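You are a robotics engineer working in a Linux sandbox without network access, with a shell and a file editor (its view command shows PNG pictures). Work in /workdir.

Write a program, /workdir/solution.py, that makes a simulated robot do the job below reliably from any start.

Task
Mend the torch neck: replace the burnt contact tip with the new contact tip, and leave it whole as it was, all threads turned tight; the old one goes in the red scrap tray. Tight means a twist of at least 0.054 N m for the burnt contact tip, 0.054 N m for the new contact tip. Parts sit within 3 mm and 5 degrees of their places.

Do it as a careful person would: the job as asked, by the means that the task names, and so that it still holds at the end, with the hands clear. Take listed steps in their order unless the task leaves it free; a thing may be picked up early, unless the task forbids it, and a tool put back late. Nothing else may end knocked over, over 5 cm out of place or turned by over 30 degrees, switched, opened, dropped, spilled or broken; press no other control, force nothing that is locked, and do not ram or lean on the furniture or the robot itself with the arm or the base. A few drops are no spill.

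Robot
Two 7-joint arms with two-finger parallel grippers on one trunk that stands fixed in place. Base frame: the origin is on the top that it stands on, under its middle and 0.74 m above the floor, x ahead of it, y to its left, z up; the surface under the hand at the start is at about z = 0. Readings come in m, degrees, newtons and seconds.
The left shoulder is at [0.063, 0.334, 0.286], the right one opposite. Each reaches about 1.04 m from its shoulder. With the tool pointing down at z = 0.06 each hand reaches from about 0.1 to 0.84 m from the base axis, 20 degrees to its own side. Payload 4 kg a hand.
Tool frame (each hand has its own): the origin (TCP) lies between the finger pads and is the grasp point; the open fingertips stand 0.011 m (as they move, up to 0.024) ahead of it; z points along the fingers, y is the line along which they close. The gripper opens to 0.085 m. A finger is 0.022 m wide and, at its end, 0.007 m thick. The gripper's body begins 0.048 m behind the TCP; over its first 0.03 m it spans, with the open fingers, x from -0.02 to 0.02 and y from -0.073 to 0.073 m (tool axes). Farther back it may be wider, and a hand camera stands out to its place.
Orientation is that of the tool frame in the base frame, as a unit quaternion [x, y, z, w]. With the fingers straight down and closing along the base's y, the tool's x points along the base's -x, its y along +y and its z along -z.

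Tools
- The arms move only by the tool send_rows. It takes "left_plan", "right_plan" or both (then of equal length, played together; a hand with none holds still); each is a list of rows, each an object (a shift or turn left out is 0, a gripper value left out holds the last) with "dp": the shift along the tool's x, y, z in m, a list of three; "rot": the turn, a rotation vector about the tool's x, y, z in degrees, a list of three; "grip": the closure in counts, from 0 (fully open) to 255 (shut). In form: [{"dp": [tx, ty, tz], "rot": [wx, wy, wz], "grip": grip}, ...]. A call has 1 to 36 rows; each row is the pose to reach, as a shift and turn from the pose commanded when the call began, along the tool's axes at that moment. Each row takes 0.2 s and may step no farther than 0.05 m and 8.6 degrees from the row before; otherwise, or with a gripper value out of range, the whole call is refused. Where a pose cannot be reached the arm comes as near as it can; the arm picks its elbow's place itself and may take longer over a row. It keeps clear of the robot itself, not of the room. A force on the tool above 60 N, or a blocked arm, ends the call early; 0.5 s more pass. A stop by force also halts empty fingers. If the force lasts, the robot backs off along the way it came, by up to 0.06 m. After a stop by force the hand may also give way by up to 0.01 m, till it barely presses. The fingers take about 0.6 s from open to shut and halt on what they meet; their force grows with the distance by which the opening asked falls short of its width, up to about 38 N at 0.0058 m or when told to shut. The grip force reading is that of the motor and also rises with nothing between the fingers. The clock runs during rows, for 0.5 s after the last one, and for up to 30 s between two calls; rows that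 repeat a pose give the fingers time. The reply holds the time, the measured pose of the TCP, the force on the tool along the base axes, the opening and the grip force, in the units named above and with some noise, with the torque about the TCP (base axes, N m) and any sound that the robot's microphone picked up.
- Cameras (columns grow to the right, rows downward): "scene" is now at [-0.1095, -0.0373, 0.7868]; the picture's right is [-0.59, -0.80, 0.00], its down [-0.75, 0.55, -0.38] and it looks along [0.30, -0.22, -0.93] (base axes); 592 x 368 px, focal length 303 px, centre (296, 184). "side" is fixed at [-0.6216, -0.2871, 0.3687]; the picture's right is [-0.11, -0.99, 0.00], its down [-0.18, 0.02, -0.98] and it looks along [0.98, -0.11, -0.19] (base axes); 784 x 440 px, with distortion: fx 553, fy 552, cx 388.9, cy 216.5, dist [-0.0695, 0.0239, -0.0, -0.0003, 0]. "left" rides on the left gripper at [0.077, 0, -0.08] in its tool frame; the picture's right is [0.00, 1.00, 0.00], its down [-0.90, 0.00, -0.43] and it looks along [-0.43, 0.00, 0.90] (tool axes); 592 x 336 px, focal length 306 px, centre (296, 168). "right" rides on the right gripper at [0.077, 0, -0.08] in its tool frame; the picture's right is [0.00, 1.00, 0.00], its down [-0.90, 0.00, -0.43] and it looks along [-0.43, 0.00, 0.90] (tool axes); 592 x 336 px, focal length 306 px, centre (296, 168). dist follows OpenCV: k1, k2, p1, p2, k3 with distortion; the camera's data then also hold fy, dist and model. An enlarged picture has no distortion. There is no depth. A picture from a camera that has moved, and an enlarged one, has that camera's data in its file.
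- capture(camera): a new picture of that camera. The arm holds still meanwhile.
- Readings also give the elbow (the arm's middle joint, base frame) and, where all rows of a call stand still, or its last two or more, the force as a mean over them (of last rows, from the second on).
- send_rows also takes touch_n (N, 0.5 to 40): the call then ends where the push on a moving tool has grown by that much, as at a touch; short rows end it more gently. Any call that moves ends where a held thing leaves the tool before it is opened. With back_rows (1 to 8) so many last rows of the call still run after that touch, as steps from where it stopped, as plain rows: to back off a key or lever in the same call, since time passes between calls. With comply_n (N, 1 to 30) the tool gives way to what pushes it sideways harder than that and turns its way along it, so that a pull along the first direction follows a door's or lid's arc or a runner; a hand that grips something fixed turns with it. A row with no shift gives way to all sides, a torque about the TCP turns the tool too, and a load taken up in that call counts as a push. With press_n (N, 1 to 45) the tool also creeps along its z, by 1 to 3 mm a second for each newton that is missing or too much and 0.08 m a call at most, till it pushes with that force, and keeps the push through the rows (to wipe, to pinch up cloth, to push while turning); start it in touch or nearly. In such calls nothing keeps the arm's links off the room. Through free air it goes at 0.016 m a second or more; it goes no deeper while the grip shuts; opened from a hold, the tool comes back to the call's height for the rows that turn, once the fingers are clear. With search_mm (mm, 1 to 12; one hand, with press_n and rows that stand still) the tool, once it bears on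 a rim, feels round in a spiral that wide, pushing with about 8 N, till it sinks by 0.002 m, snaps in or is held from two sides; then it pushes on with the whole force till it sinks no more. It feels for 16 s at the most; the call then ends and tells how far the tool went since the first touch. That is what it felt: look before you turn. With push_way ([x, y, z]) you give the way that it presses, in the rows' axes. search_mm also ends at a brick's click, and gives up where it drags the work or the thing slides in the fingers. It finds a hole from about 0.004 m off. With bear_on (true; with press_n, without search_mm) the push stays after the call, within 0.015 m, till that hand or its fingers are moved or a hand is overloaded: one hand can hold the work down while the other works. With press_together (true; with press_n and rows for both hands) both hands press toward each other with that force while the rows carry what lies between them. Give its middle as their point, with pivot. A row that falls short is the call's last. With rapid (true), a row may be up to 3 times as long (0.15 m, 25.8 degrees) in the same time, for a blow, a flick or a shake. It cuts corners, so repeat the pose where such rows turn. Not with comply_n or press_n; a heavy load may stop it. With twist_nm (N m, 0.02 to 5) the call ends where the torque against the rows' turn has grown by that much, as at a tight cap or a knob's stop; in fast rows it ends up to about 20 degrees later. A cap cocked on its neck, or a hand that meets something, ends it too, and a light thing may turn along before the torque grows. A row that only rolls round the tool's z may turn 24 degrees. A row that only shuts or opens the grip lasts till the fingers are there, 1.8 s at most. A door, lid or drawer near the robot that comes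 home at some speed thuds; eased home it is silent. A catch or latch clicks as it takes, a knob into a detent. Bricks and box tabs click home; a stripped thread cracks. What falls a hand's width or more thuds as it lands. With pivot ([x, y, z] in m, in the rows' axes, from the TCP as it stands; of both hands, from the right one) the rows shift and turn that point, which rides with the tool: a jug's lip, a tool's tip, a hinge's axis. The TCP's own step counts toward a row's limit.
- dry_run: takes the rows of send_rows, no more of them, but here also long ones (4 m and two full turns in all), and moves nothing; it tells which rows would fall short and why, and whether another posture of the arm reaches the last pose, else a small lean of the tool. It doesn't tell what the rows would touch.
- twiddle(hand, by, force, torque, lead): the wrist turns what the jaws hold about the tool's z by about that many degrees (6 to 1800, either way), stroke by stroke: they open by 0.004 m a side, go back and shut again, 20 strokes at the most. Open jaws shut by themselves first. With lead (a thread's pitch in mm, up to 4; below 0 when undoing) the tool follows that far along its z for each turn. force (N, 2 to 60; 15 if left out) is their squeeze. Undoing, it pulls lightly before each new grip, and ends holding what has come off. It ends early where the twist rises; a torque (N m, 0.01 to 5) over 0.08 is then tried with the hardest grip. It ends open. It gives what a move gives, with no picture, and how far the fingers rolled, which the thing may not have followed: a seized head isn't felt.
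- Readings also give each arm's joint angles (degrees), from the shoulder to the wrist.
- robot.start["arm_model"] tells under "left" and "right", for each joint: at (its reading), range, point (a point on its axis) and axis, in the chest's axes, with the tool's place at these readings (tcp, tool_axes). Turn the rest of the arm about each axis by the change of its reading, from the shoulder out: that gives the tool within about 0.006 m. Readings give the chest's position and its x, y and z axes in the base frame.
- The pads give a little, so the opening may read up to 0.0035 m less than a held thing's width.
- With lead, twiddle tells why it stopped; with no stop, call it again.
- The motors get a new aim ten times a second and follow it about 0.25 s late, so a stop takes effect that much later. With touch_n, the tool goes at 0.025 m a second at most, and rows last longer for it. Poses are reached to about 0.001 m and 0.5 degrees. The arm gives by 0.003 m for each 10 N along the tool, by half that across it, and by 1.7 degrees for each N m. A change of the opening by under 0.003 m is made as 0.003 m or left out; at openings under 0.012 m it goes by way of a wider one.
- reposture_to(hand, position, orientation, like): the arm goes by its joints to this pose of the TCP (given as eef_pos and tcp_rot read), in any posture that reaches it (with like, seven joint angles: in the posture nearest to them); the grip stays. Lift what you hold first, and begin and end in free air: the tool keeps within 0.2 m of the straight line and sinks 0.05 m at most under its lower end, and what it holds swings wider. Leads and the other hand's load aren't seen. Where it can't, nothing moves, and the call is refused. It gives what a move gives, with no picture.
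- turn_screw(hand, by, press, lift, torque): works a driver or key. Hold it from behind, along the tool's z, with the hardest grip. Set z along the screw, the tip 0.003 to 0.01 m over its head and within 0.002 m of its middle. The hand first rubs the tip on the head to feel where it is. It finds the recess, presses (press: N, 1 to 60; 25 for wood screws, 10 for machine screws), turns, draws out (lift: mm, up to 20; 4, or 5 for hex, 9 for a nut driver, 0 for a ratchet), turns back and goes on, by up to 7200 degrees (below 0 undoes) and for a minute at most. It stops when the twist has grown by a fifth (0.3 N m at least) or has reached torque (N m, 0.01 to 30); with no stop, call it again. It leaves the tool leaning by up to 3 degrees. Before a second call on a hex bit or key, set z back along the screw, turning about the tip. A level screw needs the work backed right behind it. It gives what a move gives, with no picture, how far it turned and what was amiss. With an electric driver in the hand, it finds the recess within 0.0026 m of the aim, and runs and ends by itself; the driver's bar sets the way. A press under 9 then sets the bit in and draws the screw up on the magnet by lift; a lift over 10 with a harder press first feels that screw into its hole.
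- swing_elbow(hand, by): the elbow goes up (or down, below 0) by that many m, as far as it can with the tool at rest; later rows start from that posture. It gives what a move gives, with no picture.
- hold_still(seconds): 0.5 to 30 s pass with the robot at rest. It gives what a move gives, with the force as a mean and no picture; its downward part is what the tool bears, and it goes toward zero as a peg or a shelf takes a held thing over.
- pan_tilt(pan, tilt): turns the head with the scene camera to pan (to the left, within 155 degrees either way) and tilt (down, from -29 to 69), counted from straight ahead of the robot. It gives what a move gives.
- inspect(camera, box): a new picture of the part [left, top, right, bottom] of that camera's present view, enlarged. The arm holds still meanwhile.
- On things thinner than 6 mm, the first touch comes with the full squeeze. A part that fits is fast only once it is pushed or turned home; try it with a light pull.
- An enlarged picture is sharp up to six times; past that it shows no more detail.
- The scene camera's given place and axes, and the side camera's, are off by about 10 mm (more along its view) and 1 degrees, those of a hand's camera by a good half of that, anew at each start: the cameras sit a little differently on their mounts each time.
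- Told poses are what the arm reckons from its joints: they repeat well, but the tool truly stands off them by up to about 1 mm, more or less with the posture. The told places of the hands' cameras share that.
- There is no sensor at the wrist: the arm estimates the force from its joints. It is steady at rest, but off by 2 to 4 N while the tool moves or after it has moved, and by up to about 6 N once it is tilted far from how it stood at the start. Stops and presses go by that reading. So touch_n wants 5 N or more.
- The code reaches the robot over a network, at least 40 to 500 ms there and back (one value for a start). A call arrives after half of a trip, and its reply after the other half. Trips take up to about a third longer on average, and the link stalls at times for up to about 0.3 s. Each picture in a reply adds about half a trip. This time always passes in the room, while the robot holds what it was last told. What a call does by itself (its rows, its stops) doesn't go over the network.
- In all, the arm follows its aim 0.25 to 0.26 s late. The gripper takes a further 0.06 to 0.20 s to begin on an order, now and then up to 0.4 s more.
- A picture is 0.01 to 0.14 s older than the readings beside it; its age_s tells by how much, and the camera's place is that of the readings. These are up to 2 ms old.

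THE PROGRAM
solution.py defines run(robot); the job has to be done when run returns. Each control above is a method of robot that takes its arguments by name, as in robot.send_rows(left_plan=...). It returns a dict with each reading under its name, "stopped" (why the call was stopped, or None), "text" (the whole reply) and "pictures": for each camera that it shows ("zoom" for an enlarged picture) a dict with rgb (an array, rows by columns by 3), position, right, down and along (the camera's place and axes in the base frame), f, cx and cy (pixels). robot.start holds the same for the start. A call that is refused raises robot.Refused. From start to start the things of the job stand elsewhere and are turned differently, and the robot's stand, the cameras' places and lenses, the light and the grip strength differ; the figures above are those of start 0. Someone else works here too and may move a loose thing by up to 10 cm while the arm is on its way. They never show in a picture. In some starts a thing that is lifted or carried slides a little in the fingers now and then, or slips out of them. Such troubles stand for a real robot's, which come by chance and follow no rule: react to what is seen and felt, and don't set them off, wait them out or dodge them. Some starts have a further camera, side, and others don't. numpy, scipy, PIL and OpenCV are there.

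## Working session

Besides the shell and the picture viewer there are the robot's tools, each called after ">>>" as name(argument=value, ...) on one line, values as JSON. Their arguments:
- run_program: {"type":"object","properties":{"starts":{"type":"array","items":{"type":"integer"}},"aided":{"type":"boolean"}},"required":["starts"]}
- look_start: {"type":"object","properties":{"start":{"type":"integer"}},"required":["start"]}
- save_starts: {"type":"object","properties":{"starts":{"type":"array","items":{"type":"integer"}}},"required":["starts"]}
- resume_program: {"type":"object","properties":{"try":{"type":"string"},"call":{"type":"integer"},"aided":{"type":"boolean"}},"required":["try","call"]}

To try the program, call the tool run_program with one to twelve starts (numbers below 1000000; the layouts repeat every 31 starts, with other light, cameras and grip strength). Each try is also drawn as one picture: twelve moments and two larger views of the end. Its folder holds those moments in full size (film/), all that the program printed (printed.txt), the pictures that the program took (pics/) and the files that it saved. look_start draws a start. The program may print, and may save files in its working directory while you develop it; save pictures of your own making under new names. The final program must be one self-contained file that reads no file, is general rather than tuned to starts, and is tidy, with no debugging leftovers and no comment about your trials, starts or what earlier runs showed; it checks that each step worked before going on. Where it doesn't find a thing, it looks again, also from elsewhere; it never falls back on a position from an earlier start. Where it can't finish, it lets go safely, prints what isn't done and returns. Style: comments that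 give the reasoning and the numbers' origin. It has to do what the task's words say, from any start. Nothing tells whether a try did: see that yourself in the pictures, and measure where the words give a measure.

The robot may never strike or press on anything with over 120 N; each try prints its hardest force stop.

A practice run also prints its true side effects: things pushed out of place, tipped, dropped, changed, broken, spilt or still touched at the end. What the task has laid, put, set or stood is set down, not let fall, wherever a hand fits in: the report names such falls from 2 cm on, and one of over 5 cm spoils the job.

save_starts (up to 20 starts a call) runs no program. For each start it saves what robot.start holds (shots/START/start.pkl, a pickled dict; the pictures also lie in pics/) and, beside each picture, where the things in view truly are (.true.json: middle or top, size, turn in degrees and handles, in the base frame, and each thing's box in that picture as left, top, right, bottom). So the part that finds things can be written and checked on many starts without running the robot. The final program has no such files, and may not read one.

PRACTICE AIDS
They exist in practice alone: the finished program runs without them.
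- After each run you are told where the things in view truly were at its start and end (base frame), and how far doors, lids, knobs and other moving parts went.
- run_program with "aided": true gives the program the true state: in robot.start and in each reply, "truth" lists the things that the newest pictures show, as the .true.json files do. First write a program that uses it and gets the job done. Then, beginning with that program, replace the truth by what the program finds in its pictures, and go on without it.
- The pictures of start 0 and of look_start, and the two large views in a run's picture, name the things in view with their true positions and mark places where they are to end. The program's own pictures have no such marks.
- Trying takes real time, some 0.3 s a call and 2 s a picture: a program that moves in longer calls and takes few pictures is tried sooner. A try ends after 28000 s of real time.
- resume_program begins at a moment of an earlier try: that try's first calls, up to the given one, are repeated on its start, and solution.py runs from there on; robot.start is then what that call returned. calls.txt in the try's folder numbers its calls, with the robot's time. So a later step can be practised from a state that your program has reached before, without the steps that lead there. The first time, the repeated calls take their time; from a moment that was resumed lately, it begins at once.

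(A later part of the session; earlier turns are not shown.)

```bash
                if room(hand.chain, bench.solids(), tcp[i, None], tool[i, None], [hand.hold.opening])[0] > 0.008:
                    yield tcp[i], tool[i]
        self.set_down(options())
        bench.forget(part)

    def nozzle_spots(self):
        """Where the nozzle can stand: near the torch, but clear of all that the hand has yet to do there."""
        bench, goal = self.bench, NEW_TIP.standing(self.bench.clamp, TIP_LOOSE)
        busy = [goal[0], bench.parts.get(NEW_TIP, goal)[0]]
        staging = staging_poses(self.hand.chain, bench, NEW_TIP, self.neck_holds(NEW_TIP, goal), busy[-1])
        for (middle, axis), _ in itertools.islice(staging, 1):
            busy += [middle, middle + 0.05 * axis]
        spots = bench.open_spots(0.035, NOZZLE)
        worth = -np.linalg.norm(spots[:, :2] - bench.clamp[:2], axis=1)
        for point in busy:
            worth += 3 * np.minimum(np.linalg.norm(spots[:, :2] - point[:2], axis=1), 0.11)
        return distinct(spots[np.argsort(-worth)[:300]], 0.03)

    # ---- the threads

    def turn_tip(self, part, way, most, **how):
        """Turns a tip in the neck (way 1 tightens, -1 undoes) till the robot tells why it stopped, and returns
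        that and the degrees turned. Each call makes one stroke; more in one call swing the camera all round."""
        hand, hold = self.hand, top_hold(part)
        point = np.append(self.bench.clamp[:2], self.bench.parts[part][0][2] + hold.tcp[2])
        hand.set_opening(hold.opening)
        tool, span = hand.begin_turn(point + 0.045 * UP, point, 0.022, -way * np.array([150, 120, 90, 60]), part)
        if hand.feel(point, 8) > 0.003:
            raise Setback(f'the jaws met something on their way to the {part.name}')
        turned = 0
        while True:
            hand.note(self.robot.twiddle(hand=hand.side, by=-int(span), lead=way * PITCH_MM, **how))
            text = hand.reply['text']
            turned += abs(float(re.search(r'fingers rolled: (\S+)', text).group(1))) if 'stopped' in text else abs(span)
            if 'stopped' in text or turned >= most:
                return text, turned
            hand.slide(np.append(point[:2], hand.tcp[2]), tool)

    def unscrew(self, part):
        # The thread is 5 mm long, or three and a half turns; five are plenty.
        text, _ = self.turn_tip(part, -1, 1800, force=40)
        if 'come off its thread' not in text or not self.hand.grasp(part, top_hold(part)):
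            raise Setback(f"the {part.name} didn't come off")
        self.hand.slide(self.hand.tcp + 0.025 * UP, step=0.005)

    def insert(self):
        """Stands the new tip in the neck's bore, which leaves its pilot 1.2 mm of play."""
        bench, hand, scout = self.bench, self.hand, self.scout
        goal = NEW_TIP.standing(bench.clamp, TIP_LOOSE)[0]
        self.bring_to_neck(NEW_TIP, (goal, UP), 0.03)
        axes = frame(UP, (hand.tool @ hand.hold.tool.T)[:, 0])

        def aim(point, height):
            tcp, tool = hand.hold.at(point, axes)
            if angle_between(tool[:, 2], hand.tool[:, 2]) > 8:
                raise Setback('the new tip has swung round in the fingers')
            hand.slide(tcp + height * UP, tool, step=0.003)
            return tcp

        scout.measure_hold()
        aim(goal, 0.014)
        goal = goal + scout.neck_offset()
        # The camera is least sure along its line of sight, so a tip that lands on the rim is tried nearer and farther.
        sight = unit((goal - hand.tcp - hand.tool @ CAMERA_PLACE) * [1, 1, 0])
        scout.measure_hold()
        for miss in (0, 0.002, -0.002, 0.004, -0.004):
            hand.feel(aim(goal + miss * sight, 0.007) - 0.003 * UP, 5)
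            scout.measure_hold()
            if hand.part_pose()[0][2] < goal[2] + 0.0015:
                hand.release()
                hand.slide(hand.tcp + 0.04 * UP)
                return
            hand.slide(hand.tcp + 0.01 * UP)
        raise Setback("the new tip didn't find the bore")

    # ---- the steps

    def get_ready(self):
        """The new tip and the tray are found before anything is taken apart."""
        self.find(NEW_TIP)
        if self.bench.tray is None:
            self.scout.locate_tray()

    def take_off_nozzle(self):
        bench, hand = self.bench, self.hand
        if hand.part is None and not bench.over_neck(self.find(NOZZLE)):
            return
        spots = self.nozzle_spots()
        if hand.part is None:
            self.take_upright(NOZZLE)
            # It leaves its seat at about 8 N. It must then clear the tip even if it has slid by 2 cm.
            hand.slide(hand.tcp + 0.012 * UP, step=0.004)
            hand.slide(hand.tcp + (TIP_SEAT + OLD_TIP.length - NOZZLE_SEAT + 0.016) * UP)
            bench.parts[OLD_TIP] = OLD_TIP.standing(bench.clamp, TIP_SEAT)
        self.set_down(option for spot in spots for option in hand.ranked(
            best_turns(hand.chain, bench.solids(), hand.hold, NOZZLE.standing(spot)), 0.012)[:3:2])
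        self.scout.look_again(NOZZLE)

    def scrap_old_tip(self):
        bench, hand, scout = self.bench, self.hand, self.scout
        if hand.part is None:
            if bench.over_neck(self.find(OLD_TIP)):
                self.unscrew(OLD_TIP)
            elif bench.tray is not None and bench.in_tray(bench.parts[OLD_TIP]):
                return
            else:
                self.pick_up(OLD_TIP)
        expected = bench.tray
        options = self.resting_poses(np.append(expected[:2], TRAY_FLOOR), (12, 24, 36, 48))
        _, tool, tcp = hand.go_to_one(((tcp + 0.06 * UP, tool, tcp) for tcp, tool in options), 'the scrap tray')
        seen = find_tray([hand.overview()])
        if seen is None:
            scout.locate_tray(expected)
        else:
            bench.tray = seen
        if seen is None or np.linalg.norm(seen[:2] - expected[:2]) > 0.015:
            raise Setback("the scrap tray isn't where it was")
        self.lower(tcp + (seen - expected) * [1, 1, 0], tool)
        scout.locate(OLD_TIP)
        if not bench.in_tray(bench.parts[OLD_TIP]):
            raise Setback('the burnt tip lies outside the tray')

    def fit_new_tip(self):
        bench, hand, scout = self.bench, self.hand, self.scout
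        if hand.part is None:
            scout.locate(NEW_TIP)
        if hand.part or not bench.over_neck(bench.parts[NEW_TIP]):
            self.insert()
            if scout.rise_on_neck(NEW_TIP, bench.parts[NEW_TIP]) is None:
                raise Setback("the new tip doesn't stand in the neck")
        # 0.1 N m is nearly twice what counts as tight, and a little short of where the pads slip.
        text, turned = self.turn_tip(NEW_TIP, 1, 1500, force=20, torque=0.1)
        hand.withdraw(0.045, NEW_TIP)
        rise = scout.rise_on_neck(NEW_TIP, bench.parts[NEW_TIP])
        if 'rose to the torque' not in text or rise is None or rise > 0.002:
            raise Setback("the new tip isn't tight on its seat")

    def refit_nozzle(self):
        bench, hand = self.bench, self.hand
        seat = NOZZLE.standing(bench.clamp, NOZZLE_SEAT)
        if hand.part or not bench.over_neck(self.find(NOZZLE)):
            self.bring_to_neck(NOZZLE, seat, TIP_SEAT + NEW_TIP.length - NOZZLE_SEAT + 0.028)
            tcp, tool = hand.hold.at(seat[0], frame(UP, (hand.tool @ hand.hold.tool.T)[:, 0]))
            hand.slide(tcp + 0.09 * UP, tool, step=0.005)
            if hand.feel(tcp, 8) > 0.025:
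                # It has caught on the tip's collar or on the diffuser.
                hand.send([{}] * 2, press_n=8, search_mm=4, push_way=list(-UP @ hand.tool))
                if hand.feel(np.append(hand.tcp[:2], tcp[2]), 8) > 0.025:
                    hand.slide(tcp + 0.1 * UP)
                    raise Setback("the nozzle didn't go over the diffuser")
            if hand.hold.slant > 20:
                hand.release()
                hand.withdraw(0.075, NOZZLE)
        if hand.part is None:
            self.take_upright(NOZZLE)
        # The push fit snaps home at about 15 N.
        hand.slide(hand.tcp - 0.03 * UP, step=0.0015, touch_n=25)
        hand.release()
        hand.withdraw(0.075, NOZZLE)
        rise = self.scout.rise_on_neck(NOZZLE, bench.parts[NOZZLE])
        if rise is None or rise > 0.002:
            raise Setback("the nozzle isn't home")

    # ---- seeing it through

    def back_off(self):
        """After a setback, empty jaws let go of whatever they have shut on, and the hand gets some room."""
        hand = self.hand
        if hand is None:
            return
        hand.rest()
        if hand.part is None and hand.width < 0.04:
            hand.set_opening(max(hand.width + 0.008, 0.026))
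        if clearance([BENCH] + self.bench.solids(), hand.skins(), hand.tcp[None], hand.tool[None], 0.02)[0] < 0.01:
            hand.withdraw(0.045)

    def attempt(self, step, tries=6):
        """Whether a step worked in the end. A picture with nothing usable in it can make a fit's algebra fail."""
        for again in range(tries):
            try:
                if again:
                    self.back_off()
                step()
                return True
            except (Setback, self.robot.Refused, ValueError) as trouble:
                print('Setback:', trouble)
        return False

    def stand_clear(self):
        """Sets down what the hand may still hold, and lifts it clear of the work."""
        bench, hand = self.bench, self.hand
        if hand.part:
            spots = sorted(bench.open_spots(0.04), key=lambda spot: np.linalg.norm(spot - hand.tcp))
            self.set_down(pose for spot in distinct(spots, 0.04) for pose in self.resting_poses(spot, ())[:2])
        hand.go(np.append(hand.tcp[:2], max(hand.tcp[2], 0.27)), hand.tool)

    def do(self):
        steps = [(self.scout.survey, 'find the torch'),
                 (self.scout.calibrate, 'measure the torch'),
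                 (self.get_ready, 'find the new tip and the scrap tray'),
                 (self.take_off_nozzle, 'take off the nozzle'),
                 (self.scrap_old_tip, 'put the burnt tip in the scrap tray'),
                 (self.fit_new_tip, 'screw the new tip in tight'),
                 (self.refit_nozzle, 'put the nozzle back on')]
        while steps and self.attempt(steps[0][0]):
            steps.pop(0)
        if self.hand:
            self.attempt(self.stand_clear, 3)
        print('Not done: ' + '; '.join(name for _, name in steps) if steps else 'The torch neck is mended.')


def run(robot):
    Job(robot).do()
EOF
python3 - <<'EOF'
import re
def sub(p,*pairs):
    s=open(p).read()
    for a,b in pairs:
        assert a in s,(p,a); s=s.replace(a,b)
    open(p,'w').write(s)
sub('/workdir/src/0_head.py',("import copy\n","import contextlib\nimport copy\n"))
sub('/workdir/src/a_geom.py',("def angle_between(","def wrapped(radians):\n    return (radians + np.pi) % (2 * np.pi) - np.pi\n\n\ndef angle_between("))
sub('/workdir/src/b_shapes.py',("WRIST_SETBACK = 0.31\n","WRIST_SETBACK = 0.31\nROLL_LIMIT = 2.9        # rad; the last joint stops at 175 degrees either way\n"),
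 ("\n\n# ---------------------------------------------------------------- the things of the job","\n\ndef pan_toward(point):\n    return bearing(point[:2] - HEAD[1].centre[:2])\n\n\n# ---------------------------------------------------------------- the things of the job"))
sub('/workdir/src/e_arm.py',("start[5] + (goal[5] - start[5] + np.pi) % (2 * np.pi) - np.pi","start[5] + wrapped(goal[5] - start[5])"))
sub('/workdir/src/d_find.py',("def calibrate(views, clamp):","def fit_camera_and_clamp(views, clamp):"))
sub('/workdir/src/c_view.py',("        self.red, self.yellow = red - tint[0], yellow - tint[1]","        tint = PLAIN_TINT if tint is None else tint\n        self.red, self.yellow = red - tint[0], yellow - tint[1]"),
 ("def ramp(","PLAIN_TINT = (0.18, 0.3)     # the bench's colour ratios in white light\n\n\ndef ramp("))
sub('/workdir/src/h_hand.py',("View(robot.start['pictures'][side], (0, 0))","View(robot.start['pictures'][side], None)"))
sub('/workdir/src/g_bench.py',("        self.parts = {}             # the pose of each part that isn't in the hand\n","        self.parts = {}             # the pose of each part whose place is known\n        self.last_seen = {}         # and where the others last were\n"),
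 ("    def solids(self","    def forget(self, part):\n        \"\"\"Takes a part's place as no longer known, and returns where it last was.\"\"\"\n        if part in self.parts:\n            self.last_seen[part] = self.parts.pop(part)\n        return self.last_seen.get(part)\n\n    def solids(self"))
EOF
cat > hooks.py <<'EOF'


# ======================= dev hooks
import time as _time, traceback as _tb, pickle as _pk
np.set_printoptions(precision=4, suppress=True, linewidth=220)
_log = open('log.txt', 'w'); _print = print
def log(*a): _print(*a, file=_log, flush=True)
def print(*a): _print(*a); log(*a)
class _Spy:
    def __init__(s, robot):
        s.robot, s.start, s.Refused, s.truth, s.n, s.t = robot, robot.start, robot.Refused, {}, 0, 0
        s.truth.update({t['name']: t for t in robot.start.get('truth', [])})
    def __getattr__(s, name):
        def call(**kw):
            r = getattr(s.robot, name)(**kw); s.n += 1; s.t = r.get('time_s', s.t)
            s.truth.update({t['name']: t for t in r.get('truth', [])})
            extra = [l.replace("(left hand): the force on the tool changed by as much as was asked; the commanded pose now lies on the row's line, as far along as the tool got", 'TOUCH')
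                     for l in r['text'].split('\n') if not l.startswith(('left_', 'right_', 'chest', 'head', 'time_s', 'left joints allow', 'right joints allow'))]
            opts = {k: v for k, v in kw.items() if not k.endswith('_plan') and k not in ('hand', 'lead', 'push_way')}
            if name in ('send_rows', 'twiddle', 'swing_elbow', 'reposture_to'):
                R = Rotation.from_quat(r['left_tcp_rot']).as_matrix(); c = to_course(np.array(r['left_eef_pos']), R)
                log(f"  [{s.n}] {s.t:.0f}s {name[:5]}", len(kw.get('left_plan', [])), opts if opts and name != 'reposture_to' else '', c[:3], np.degrees(c[3:]).round(1), 'w', r['left_gripper_width'], 'F', r['left_ft_force'], 'q', np.round(r['left_joint angles']).astype(int), *extra)
                odd = [e for e in extra if not any(k in e for k in ('TOUCH', 'fingers rolled', 'strokes', 'heard: pop', 'heard: snap', 'come off', 'rose to'))]
                if odd: print(f'![{s.n}]', *[o[:140] for o in odd])
            elif name == 'dry_run':
                if 'every row' not in r['text']: log(f"  [{s.n}] dry", re.sub(r'row [\d, ]+', '', ' '.join(extra))[:120])
            elif name in ('capture', 'inspect'): log(f"  [{s.n}] {name}", kw['camera'])
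            elif extra: log(f'  [{s.n}] {name}', *extra)
            return r
        return call
_TRUE = {'new contact tip': 'new contact tip', 'burnt contact tip': 'burnt contact tip', 'nozzle': 'torch nozzle'}
def _wrap(cls, name):
    f = getattr(cls, name)
    def g(self, *a, **k):
        t0 = _time.process_time()
        if name != 'go': log('>', name, *[x.name for x in a if isinstance(x, Part)])
        try: r = f(self, *a, **k)
        except ValueError: log(_tb.format_exc()); raise
        if name == 'turn_tip': _notes.append(f'turn {r[1]:.0f}')
        if name == 'rise_on_neck': _notes.append(f'rise {a[0].name[:3]} {r if r is None else round(r * 1e3, 1)}')
        if name == 'neck_offset': _notes.append(f'neck {(r * 1e3).round(1)}')
        if name == 'lay_out': _notes.append('laid')
        if name == 'calibrate': log('   bench', *[(k, getattr(self.bench, k)) for k in ('clamp', 'leaflet', 'holder', 'tray')], len(self.bench.spots))
        if _time.process_time() - t0 > 1.5 and name in ('go', 'look_at', 'nozzle_spots', 'pick_up') or r is False or name in ('rise_on_neck', 'neck_offset', 'is_bare'):
            log('<', name, round(_time.process_time() - t0, 1), r if isinstance(r, (bool, float, np.bool_, np.ndarray)) else '')
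        return r
    setattr(cls, name, g)
_notes = []
for _c in (Job, Scout):
    for _n in [n for n in vars(_c) if callable(getattr(_c, n)) and n not in ('__init__', 'arm_solids', 'scene_view', 'candidates', 'look_round', 'close_up', 'find', 'neck_holds', 'attempt', 'do', 'resting_poses')]: _wrap(_c, _n)
_wrap(Hand, 'go'); _wrap(Hand, 'look_at')
_fit_part = fit_part
def fit_part(views, part, pose, shift, lean, *a):
    r = _fit_part(views, part, pose, shift, lean, *a)
    if lean != 10:
        T = _spy.truth.get(_TRUE.get(part.name), {})
        log('   fit', part.name[:6], len(views), r[0][0], 'tilt', round(angle_between(r[0][1], UP), 1), 'to', round(bearing(r[0][1])), 'sup', round(r[1], 2), 'moved', ((r[0][0] - pose[0]) * 1e3).round(1), 'TRUE', T.get('centre'), T.get('tilt'))
    return r
_calibrate = fit_camera_and_clamp
def fit_camera_and_clamp(*a):
    r = _calibrate(*a); log('   cal', r[0][:3] * 1e3, np.degrees(r[0][3:]), r[1], r[2]); return r
_views = []
_view = Hand.view
def _v(self, picture, calibrated):
    v = _view(self, picture, calibrated)
    _views.append(dict(n=_spy.n, picture={k: (cv2.imencode('.png', x)[1] if k == 'rgb' else x) for k, x in picture.items()}, tcp=self.tcp, width=self.width, error=self.camera_error, tint=self.tint, truth=dict(_spy.truth)))
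    return v
Hand.view = _v
_run = run
def run(robot):
    global _spy
    _spy = _Spy(robot)
    try: _run(_spy)
    except Exception: print(_tb.format_exc()[-700:])
    _pk.dump(_views, open('views.pkl', 'wb'))
    print('END', _spy.t, 's', _spy.n, 'calls; cpu', round(_time.process_time()), '|', *_notes)
EOF
sh mk.sh; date
```

```text
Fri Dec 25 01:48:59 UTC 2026
```

>>> run_program(starts=[62,63,64,65], aided=true)

```text
start 62: the program ran to its end; ended at 505 s after 211 calls; force stops 0; side effects: none; picture: runs/025_start62/film.png
truly, at the start (base frame, m): new contact tip middle [0.113, -0.144, 0.008], turned -159.0 degrees; torch nozzle middle [0.025, -0.18, 0.103], turned -45.0 degrees; scrap top [0.205, -0.433, 0.004], turned -39.0 degrees; leaflet middle [0.355, -0.051, 0.133], turned -28.0 degrees; red scrap tray middle [0.205, -0.433, 0.013], turned -39.0 degrees
truly, at the end (base frame, m): gas diffuser middle [0.025, -0.18, 0.091], turned -45.0 degrees; new contact tip middle [0.025, -0.18, 0.119], turned 14.0 degrees; torch nozzle middle [0.214, -0.311, 0.039], turned -5.0 degrees; burnt contact tip middle [0.216, -0.417, 0.012], turned 178.0 degrees; scrap top [0.205, -0.434, 0.004], turned -39.0 degrees; leaflet middle [0.355, -0.051, 0.133], turned -28.0 degrees; red scrap tray middle [0.205, -0.434, 0.013], turned -39.0 degrees
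Setback: found no room to stand the nozzle upright
Setback: found no room to stand the nozzle upright
Setback: found no room to stand the nozzle upright
Setback: found no room to stand the nozzle upright
Setback: found no room to stand the nozzle upright
Setback: found no room to stand the nozzle upright
Not done: put the nozzle back on
END 504.6 s 211 calls; cpu 46 | turn 1200 laid neck [0.2 0.6 0.8] rise new 5.2 turn 1041 rise new 1.0

start 63: the program ran to its end; ended at 239 s after 109 calls; force stops 0; side effects: none; picture: runs/025_start63/film.png
truly, at the start (base frame, m): new contact tip middle [0.017, -0.12, 0.008], turned -90.0 degrees; torch nozzle middle [0.11, -0.155, 0.103], turned 90.0 degrees; scrap top [0.018, 0.151, 0.004], turned 108.0 degrees
truly, at the end (base frame, m): gas diffuser middle [0.11, -0.155, 0.091], turned 90.0 degrees; new contact tip middle [0.017, -0.12, 0.008], turned -90.0 degrees; torch nozzle middle [0.2, -0.265, 0.039], turned 89.0 degrees; burnt contact tip middle [0.031, 0.133, 0.012], turned -157.0 degrees; scrap top [0.018, 0.151, 0.004], turned 108.0 degrees; star knob middle [0.04, -0.535, 0.016], turned 90.0 degrees; clamp bar middle [0.04, -0.61, 0.007], turned 88.0 degrees
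Setback: the burnt tip lies outside the tray
Setback: found no room to grip the burnt contact tip
Setback: found no room to grip the burnt contact tip
Setback: found no room to grip the burnt contact tip
Setback: found no room to grip the burnt contact tip
Setback: found no room to grip the burnt contact tip
Not done: put the burnt tip in the scrap tray; screw the new tip in tight; put the nozzle back on
END 238.7 s 109 calls; cpu 14 | turn 1200

start 64: the program ran to its end; ended at 688 s after 345 calls; force stops 0; side effects: none; picture: runs/025_start64/film.png
truly, at the start (base frame, m): new contact tip middle [0.075, -0.241, 0.008], turned -145.0 degrees; torch nozzle middle [0.025, -0.18, 0.103], turned -45.0 degrees; scrap top [0.311, -0.32, 0.004], turned -45.0 degrees; leaflet middle [0.32, 0.0, 0.133], turned -29.0 degrees; red scrap tray middle [0.311, -0.32, 0.013], turned -45.0 degrees
truly, at the end (base frame, m): gas diffuser middle [0.025, -0.18, 0.091], turned -45.0 degrees; new contact tip middle [0.025, -0.18, 0.119], turned -7.0 degrees; torch nozzle middle [0.095, -0.089, 0.039], turned 5.0 degrees; burnt contact tip middle [0.287, -0.318, 0.012], turned -100.0 degrees; scrap top [0.311, -0.32, 0.004], turned -45.0 degrees; leaflet middle [0.32, 0.0, 0.133], turned -29.0 degrees; red scrap tray middle [0.311, -0.32, 0.013], turned -45.0 degrees
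Setback: couldn't get the right grip on the new contact tip
Setback: found no room to stand the nozzle upright
Setback: found no room to stand the nozzle upright
Setback: found no room to stand the nozzle upright
Setback: found no room to stand the nozzle upright
Setback: found no room to stand the nozzle upright
Setback: found no room to stand the nozzle upright
Not done: put the nozzle back on
END 688.0 s 345 calls; cpu 103 | turn 1080 laid laid laid laid laid neck [-1.2  0.8 -0.3] rise new 4.4 turn 1047 rise new 0.8

start 65: the program ran to its end; ended at 730 s after 387 calls; force stops 0; side effects: none; picture: runs/025_start65/film.png
truly, at the start (base frame, m): new contact tip middle [0.049, -0.158, 0.018], turned 143.0 degrees; torch nozzle middle [0.025, -0.18, 0.103], turned -45.0 degrees; burnt contact tip middle [0.025, -0.18, 0.119], turned -45.0 degrees; scrap top [0.264, -0.339, 0.004], turned -43.0 degrees; leaflet middle [0.351, -0.175, 0.133], turned -42.0 degrees; red scrap tray middle [0.264, -0.339, 0.013], turned -43.0 degrees
truly, at the end (base frame, m): gas diffuser middle [0.025, -0.18, 0.091], turned -45.0 degrees; new contact tip middle [0.025, -0.18, 0.119], turned 53.0 degrees; torch nozzle middle [0.176, -0.01, 0.039], turned -41.0 degrees; burnt contact tip middle [0.238, -0.34, 0.012], turned 87.0 degrees; scrap top [0.264, -0.339, 0.004], turned -43.0 degrees; red scrap tray middle [0.264, -0.339, 0.013], turned -43.0 degrees; leaflet middle [0.427, -0.105, 0.133], turned -50.0 degrees
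Setback: the nozzle is no longer where it was
![257] the left forearm leant on something, up to 6 N
![258] the left forearm leant on something, up to 7 N
Setback: couldn't get the right grip on the new contact tip
Setback: found no room to turn the hand over the neck
Setback: found no room to stand the nozzle upright
Setback: found no room to stand the nozzle upright
Setback: found no room to stand the nozzle upright
Setback: found no room to stand the nozzle upright
Setback: found no room to stand the nozzle upright
Setback: found no room to stand the nozzle upright
Not done: put the nozzle back on
END 729.5 s 387 calls; cpu 79 | turn 1200 laid laid laid neck [-1.8 -2.4 -1.1] rise new 5.1 rise new 4.7 turn 1053 rise new 1.0
```

```bash
cd /workdir && wc -l src/*.py hooks.py && cat src/0_head.py src/a_geom.py src/b_shapes.py
```

```text
    11 src/0_head.py
   133 src/a_geom.py
   128 src/b_shapes.py
   258 src/c_view.py
   132 src/d_find.py
   181 src/e_arm.py
   109 src/f_hold.py
   101 src/g_bench.py
   250 src/h_hand.py
   228 src/i_scout.py
   359 src/j_job.py
    76 hooks.py
  1966 total
import contextlib
import copy
import dataclasses
import functools
import itertools
import re

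import cv2
import numpy as np
from scipy.ndimage import distance_transform_edt, map_coordinates
from scipy.spatial.transform import Rotation

UP = np.array([0.0, 0.0, 1.0])


# ---------------------------------------------------------------- geometry

def unit(v):
    v = np.asarray(v, float)
    return v / np.linalg.norm(v)


def turn(axis, degrees):
    return Rotation.from_rotvec(unit(axis) * np.radians(degrees)).as_matrix()


def level(degrees):
    """The level unit vector with this bearing."""
    return np.array([np.cos(np.radians(degrees)), np.sin(np.radians(degrees)), 0.0])


def bearing(v):
    return np.degrees(np.arctan2(v[1], v[0]))


def wrapped(radians):
    return (radians + np.pi) % (2 * np.pi) - np.pi


def angle_between(a, b):
    return np.degrees(np.arccos(np.clip(unit(a) @ unit(b), -1, 1)))


def frame(z, x):
    """Axes with this z, and with x as near to the given one as can be."""
    z = unit(z)
    x = unit(x - (x @ z) * z)
    return np.column_stack([x, np.cross(z, x), z])


def pointing_down(yaw):
    """Tool axes with the fingers straight down and the hand camera at this bearing."""
    return frame(-UP, level(yaw))


def any_frame(z):
    return frame(z, np.eye(3)[np.argmin(np.abs(z))])


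def upright(pose):
    return pose[1][2] > 0.9


def box(x0, x1, y0, y1, z0, z1):
    return np.array([[x, y, z] for x in (x0, x1) for y in (y0, y1) for z in (z0, z1)], float)


def ring(radius, height, x=0.0, y=0.0, n=32):
    t = np.arange(n) * 2 * np.pi / n
    return np.column_stack([x + radius * np.cos(t), y + radius * np.sin(t), np.full(n, height)])


def lathe(sections):
    """Convex pieces of a turned part, from rows of (height, radius, height, radius)."""
    return [np.vstack([ring(r0, h0), ring(r1, h1)]) for h0, r0, h1, r1 in sections]


def place(points, pose):
    """Points of a thing that stands on the bench at pose = (x, y, yaw)."""
    return points @ turn(UP, pose[2]).T + [pose[0], pose[1], 0.0]


class Solid:
    """A box whose upright edges may be rounded; rounded all the way it is a cylinder."""

    def __init__(self, centre, half, axes=np.eye(3), rounding=0.0):
        self.centre, self.half = np.array(centre, float), np.array(half, float)
        self.axes, self.rounding = axes, rounding

    @staticmethod
    def spanning(x0, x1, y0, y1, z0, z1):
        low, high = np.array([x0, y0, z0]), np.array([x1, y1, z1])
        return Solid((low + high) / 2, np.abs(high - low) / 2)

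    @staticmethod
    def rod(start, end, radius):
        span = np.subtract(end, start)
        return Solid(np.add(start, end) / 2, [radius, radius, np.linalg.norm(span) / 2], any_frame(span), radius)

    def moved(self, shift, axes):
        return Solid(shift + axes @ self.centre, self.half, axes @ self.axes, self.rounding)

    def placed(self, pose):
        return self.moved(np.array([pose[0], pose[1], 0.0]), turn(UP, pose[2]))

    def grown(self, by):
        return Solid(self.centre, self.half + by, self.axes, self.rounding + by * (self.rounding > 0))

    def distance(self, points, overhead=1.0):
        """Signed distance of points; a gap over the top counts `overhead` times."""
        local = (points - self.centre) @ self.axes
        x = np.abs(local[..., 0]) - (self.half[0] - self.rounding)
        y = np.abs(local[..., 1]) - (self.half[1] - self.rounding)
        side = np.hypot(np.maximum(x, 0), np.maximum(y, 0)) + np.minimum(np.maximum(x, y), 0) - self.rounding
        end = np.abs(local[..., 2]) - self.half[2]
        if self.axes[2, 2] > 0.999:
            end = np.where(local[..., 2] > 0, end * overhead, end)
        return np.hypot(np.maximum(side, 0), np.maximum(end, 0)) + np.minimum(np.maximum(side, end), 0)

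    def blocks(self, points, eye):
        """Whether the line of sight from the eye to each point passes through it. Round counts as eight-sided."""
        faces = self.axes @ np.array([[1, 0, 0, 0.707, 0.707], [0, 1, 0, 0.707, -0.707], [0, 0, 1, 0, 0]])
        half = np.append(self.half, [0.707 * (self.half[:2].sum() - 2 * self.rounding) + self.rounding] * 2)
        start, ways = (eye - self.centre) @ faces, (points - eye) @ faces + 1e-12
        first, second = (-half - start) / ways, (half - start) / ways
        enter, leave = np.minimum(first, second).max(-1), np.maximum(first, second).min(-1)
        return (enter < leave) & (enter < 1) & (leave > 0)

    def skin(self, step):
        """Points on the surface, about `step` apart."""
        grids = [np.linspace(-h, h, int(np.ceil(2 * h / step)) + 1) for h in self.half]
        points = np.stack(np.meshgrid(*grids), -1).reshape(-1, 3)
        points = points[(np.abs(points) > self.half - 1e-9).any(1)]
        if self.rounding:
            flat = points[:, :2]
            flat *= np.minimum(1, self.rounding / (np.linalg.norm(flat, axis=1, keepdims=True) + 1e-9))
        return self.centre + points @ self.axes.T


def hidden(points, eye, solids):
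    covered = np.zeros(points.shape[:-1], bool)
    for solid in solids:
        covered |= solid.blocks(points, eye)
    return covered


# ---------------------------------------------------------------- the robot's shape

CAMERA_PLACE = np.array([0.077, 0.0, -0.0805])
CAMERA_PITCH = 25.5
CAMERA_AXES = turn([0, 1, 0], -CAMERA_PITCH) @ turn(UP, 90)
FULL_OPENING = 0.085
PAD_HALF_WIDTH, PAD_LENGTH = 0.011, 0.0375


def fingertip_lead(opening):
    """How far the fingertips stand ahead of the TCP: they swing on 57 mm links, 11 mm open, 24.5 shut."""
    return np.sqrt(0.057 ** 2 - (opening / 2 - 0.0057) ** 2) - 0.0325


def finger_solids(opening):
    tip, inner = fingertip_lead(opening), opening / 2
    link_end = -0.063 - 0.022 * (opening / FULL_OPENING) ** 2
    solids = []
    for side in (1, -1):
        def part(half_x, y0, y1, z0, z1):
            return Solid.spanning(-half_x, half_x, side * y0, side * y1, z0, z1)
        solids += [part(PAD_HALF_WIDTH, inner, inner + 0.007, tip - PAD_LENGTH, tip),
                   part(0.009, inner, inner + 0.0125, tip - 0.042, tip - 0.0065),
                   part(0.0135, inner, inner + 0.031, tip - 0.060, tip - 0.040),
                   part(0.0195, inner - 0.004, inner + 0.011, -0.048, tip - 0.040),
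                   part(0.0135, 0.03, max(0.064, inner + 0.031), link_end - 0.006, tip - 0.058)]
    return solids


HAND_BODY = [Solid.spanning(-0.02, 0.02, -0.043, 0.043, -0.10, -0.048),      # palm
             Solid.rod([0, 0, -0.098], [0, 0, -0.14], 0.039),                # motor housing
             Solid.spanning(-0.055, -0.03, -0.016, 0.016, -0.12, -0.081),    # cable box
             Solid.spanning(0.03, 0.098, -0.016, 0.016, -0.116, -0.077),     # hand camera on its strut
             Solid.spanning(0.0, 0.077, -0.047, 0.047, -0.165, -0.137),      # the wrist's own camera module
             Solid.rod([0, 0, -0.14], [0, 0, -0.29], 0.046)]                 # wrist
WRIST_SETBACK = 0.31
ROLL_LIMIT = 2.9        # rad; the last joint stops at 175 degrees either way
WORKING_RANGE = 0.85    # from the base axis, with the tool pointing down

# The stand carries the head on a pole, whose foot has a plate that juts out ahead.
POLE = [Solid.rod([0, 0, 0], [0, 0, 0.09], 0.052),
        Solid.spanning(-0.095, 0.077, -0.034, 0.034, 0.085, 0.112),
        Solid.rod([0, 0, 0.11], [-0.075, 0, 0.46], 0.024)]
HEAD = [Solid.rod([-0.075, 0, 0.46], [-0.14, 0, 0.76], 0.03), Solid([-0.14, 0, 0.82], [0.1, 0.1, 0.08], rounding=0.1)]


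def pan_toward(point):
    return bearing(point[:2] - HEAD[1].centre[:2])


# ---------------------------------------------------------------- the things of the job
# Sizes (m) were measured in calibrated close-ups. Where things stand is found anew each time.

PLATE = (0.0593, 0.0391, 0.010)     # half length, half width and thickness of the clamp's base plate
SCREWS = [(x, y) for x in (-0.048, 0.048) for y in (-0.028, 0.028)]
CLAMP = [Solid.spanning(-0.06, 0.06, -0.04, 0.04, -0.01, PLATE[2]),
         Solid.spanning(-0.028, 0.028, -0.022, 0.022, 0.0, 0.049),      # the teal block
         Solid.spanning(-0.034, 0.034, -0.007, 0.007, 0.021, 0.036),    # the side bolt, on either end
         Solid.rod([0, 0, 0.045], [0, 0, 0.064], 0.015),
         *[Solid.rod([x, y, 0], [x, y, 0.0127], 0.0052) for x, y in SCREWS]]
NOZZLE_SEAT = 0.064                 # height of the nozzle's lower end when it is home
NECK_TOP = 0.106
NECK = [Solid.rod([0, 0, NOZZLE_SEAT], [0, 0, 0.102], 0.0115), Solid.rod([0, 0, 0.1], [0, 0, NECK_TOP], 0.008)]
TIP_SEAT = 0.098                    # height of a tip's lower end when it is tight
TIP_LOOSE = 0.103                   # and when it only stands in the bore, on its first thread
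PITCH_MM = 1.5

HOLDER = [Solid.spanning(-0.025, 0.025, -0.025, 0.025, -0.01, 0.016),
          Solid.spanning(-0.047, 0.047, -0.0115, 0.0115, -0.01, 0.0045)]

TRAY_HALF, TRAY_HEIGHT, TRAY_FLOOR = (0.06, 0.045), 0.026, 0.004
TRAY = [Solid.spanning(-0.06, 0.06, -0.045, 0.045, -0.01, TRAY_FLOOR),
        *[Solid.spanning(-0.06, 0.06, s * 0.040, s * 0.045, 0, TRAY_HEIGHT) for s in (1, -1)],
        *[Solid.spanning(s * 0.055, s * 0.06, -0.045, 0.045, 0, TRAY_HEIGHT) for s in (1, -1)]]

# The leaflet is a board that leans back at 60 degrees on a prop. Its origin is its lower edge's middle.
BOARD_HALF, BOARD_LENGTH, BOARD_AXES = 0.21, 0.305, turn([1, 0, 0], 60)
LEAFLET = [Solid.spanning(-BOARD_HALF, BOARD_HALF, -0.002, BOARD_LENGTH, -0.04, 0).moved(np.zeros(3), BOARD_AXES),
           Solid.spanning(-BOARD_HALF, BOARD_HALF, 0.09, 0.195, 0, 0.15)]
BENCH = Solid.spanning(-2, 2, -2, 2, -1, 0)


class Part:
    """A turned part. Its frame has the origin at mid length, and z toward the end that is up when fitted.

    It is spotted by the first of its looks and outlined by the second."""

    def __init__(self, name, looks, sections, seat, width=0.0, shank=(0, 0), lying=(0, 0)):
        self.name, self.look, self.seat, self.width = name, looks[0], seat, width
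        self.length = sections[-1][2]
        self.cylinders = [(h0 - self.length / 2, h1 - self.length / 2, r0) for h0, r0, h1, r1 in sections if r0 == r1]
        self.shank = np.array(shank) - self.length / 2      # the stretch that the pads may take
        self.lying_height, self.lying_slope = lying
        self.groups = [(looks[1], [piece - [0, 0, self.length / 2] for piece in lathe(sections)])]
        self.solids = [Solid.rod([0, 0, h0 - self.length / 2], [0, 0, h1 - self.length / 2], max(r0, r1))
                       for h0, r0, h1, r1 in sections]

    def lying(self, point, heading, floor=0.0):
        """Its pose (middle, axis) at rest on its side."""
        slope = np.radians(self.lying_slope)
        return (np.array([point[0], point[1], floor + self.lying_height]),
                np.cos(slope) * level(heading) + np.sin(slope) * UP)

    def standing(self, point, floor=0.0):
        return np.array([point[0], point[1], floor + self.length / 2]), UP

    def outline(self, pose, across):
        axes = frame(pose[1], across)
        return [(look, [pose[0] + piece @ axes.T for piece in pieces]) for look, pieces in self.groups]

    def solids_at(self, pose):
        return [solid.moved(pose[0], any_frame(pose[1])) for solid in self.solids]


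# Pilot, thread, collar, shank and nose. On its side a tip rests on collar and shank, 8 degrees nose down.
TIP_SECTIONS = [(0, 0.00395, 0.0026, 0.00395), (0.0026, 0.0047, 0.0079, 0.0047), (0.0079, 0.00925, 0.0107, 0.00925),
                (0.0107, 0.00612, 0.034, 0.00612), (0.034, 0.00612, 0.042, 0.0034)]
TIP_SIZES = dict(seat=TIP_SEAT, width=0.0123, shank=(0.0107, 0.034), lying=(0.0079, -7.7))
NEW_TIP = Part('new contact tip', ('copper', 'red over green'), TIP_SECTIONS, **TIP_SIZES)
OLD_TIP = Part('burnt contact tip', ('burnt', 'dim'), TIP_SECTIONS, **TIP_SIZES)
NECK_RING = Part('brass top of the neck', (None, 'green over blue'),
                 [(0, 0.008, 0.0036, 0.008), (0.0036, 0.008, 0.0043, 0.0073)], seat=NECK_TOP - 0.0043)
NOZZLE = Part('nozzle', ('steel', None), [(0, 0.015, 0.054, 0.015), (0.054, 0.015, 0.078, 0.0101)],
              seat=NOZZLE_SEAT, width=0.030, shank=(0.018, 0.054), lying=(0.015, 0.0))
NOZZLE_MOUTH = np.vstack([ring(0.0101, 0.039), ring(0.0113, 0.033)])
NOZZLE.groups = [(None, []), ('dim', [NOZZLE_MOUTH])]
```

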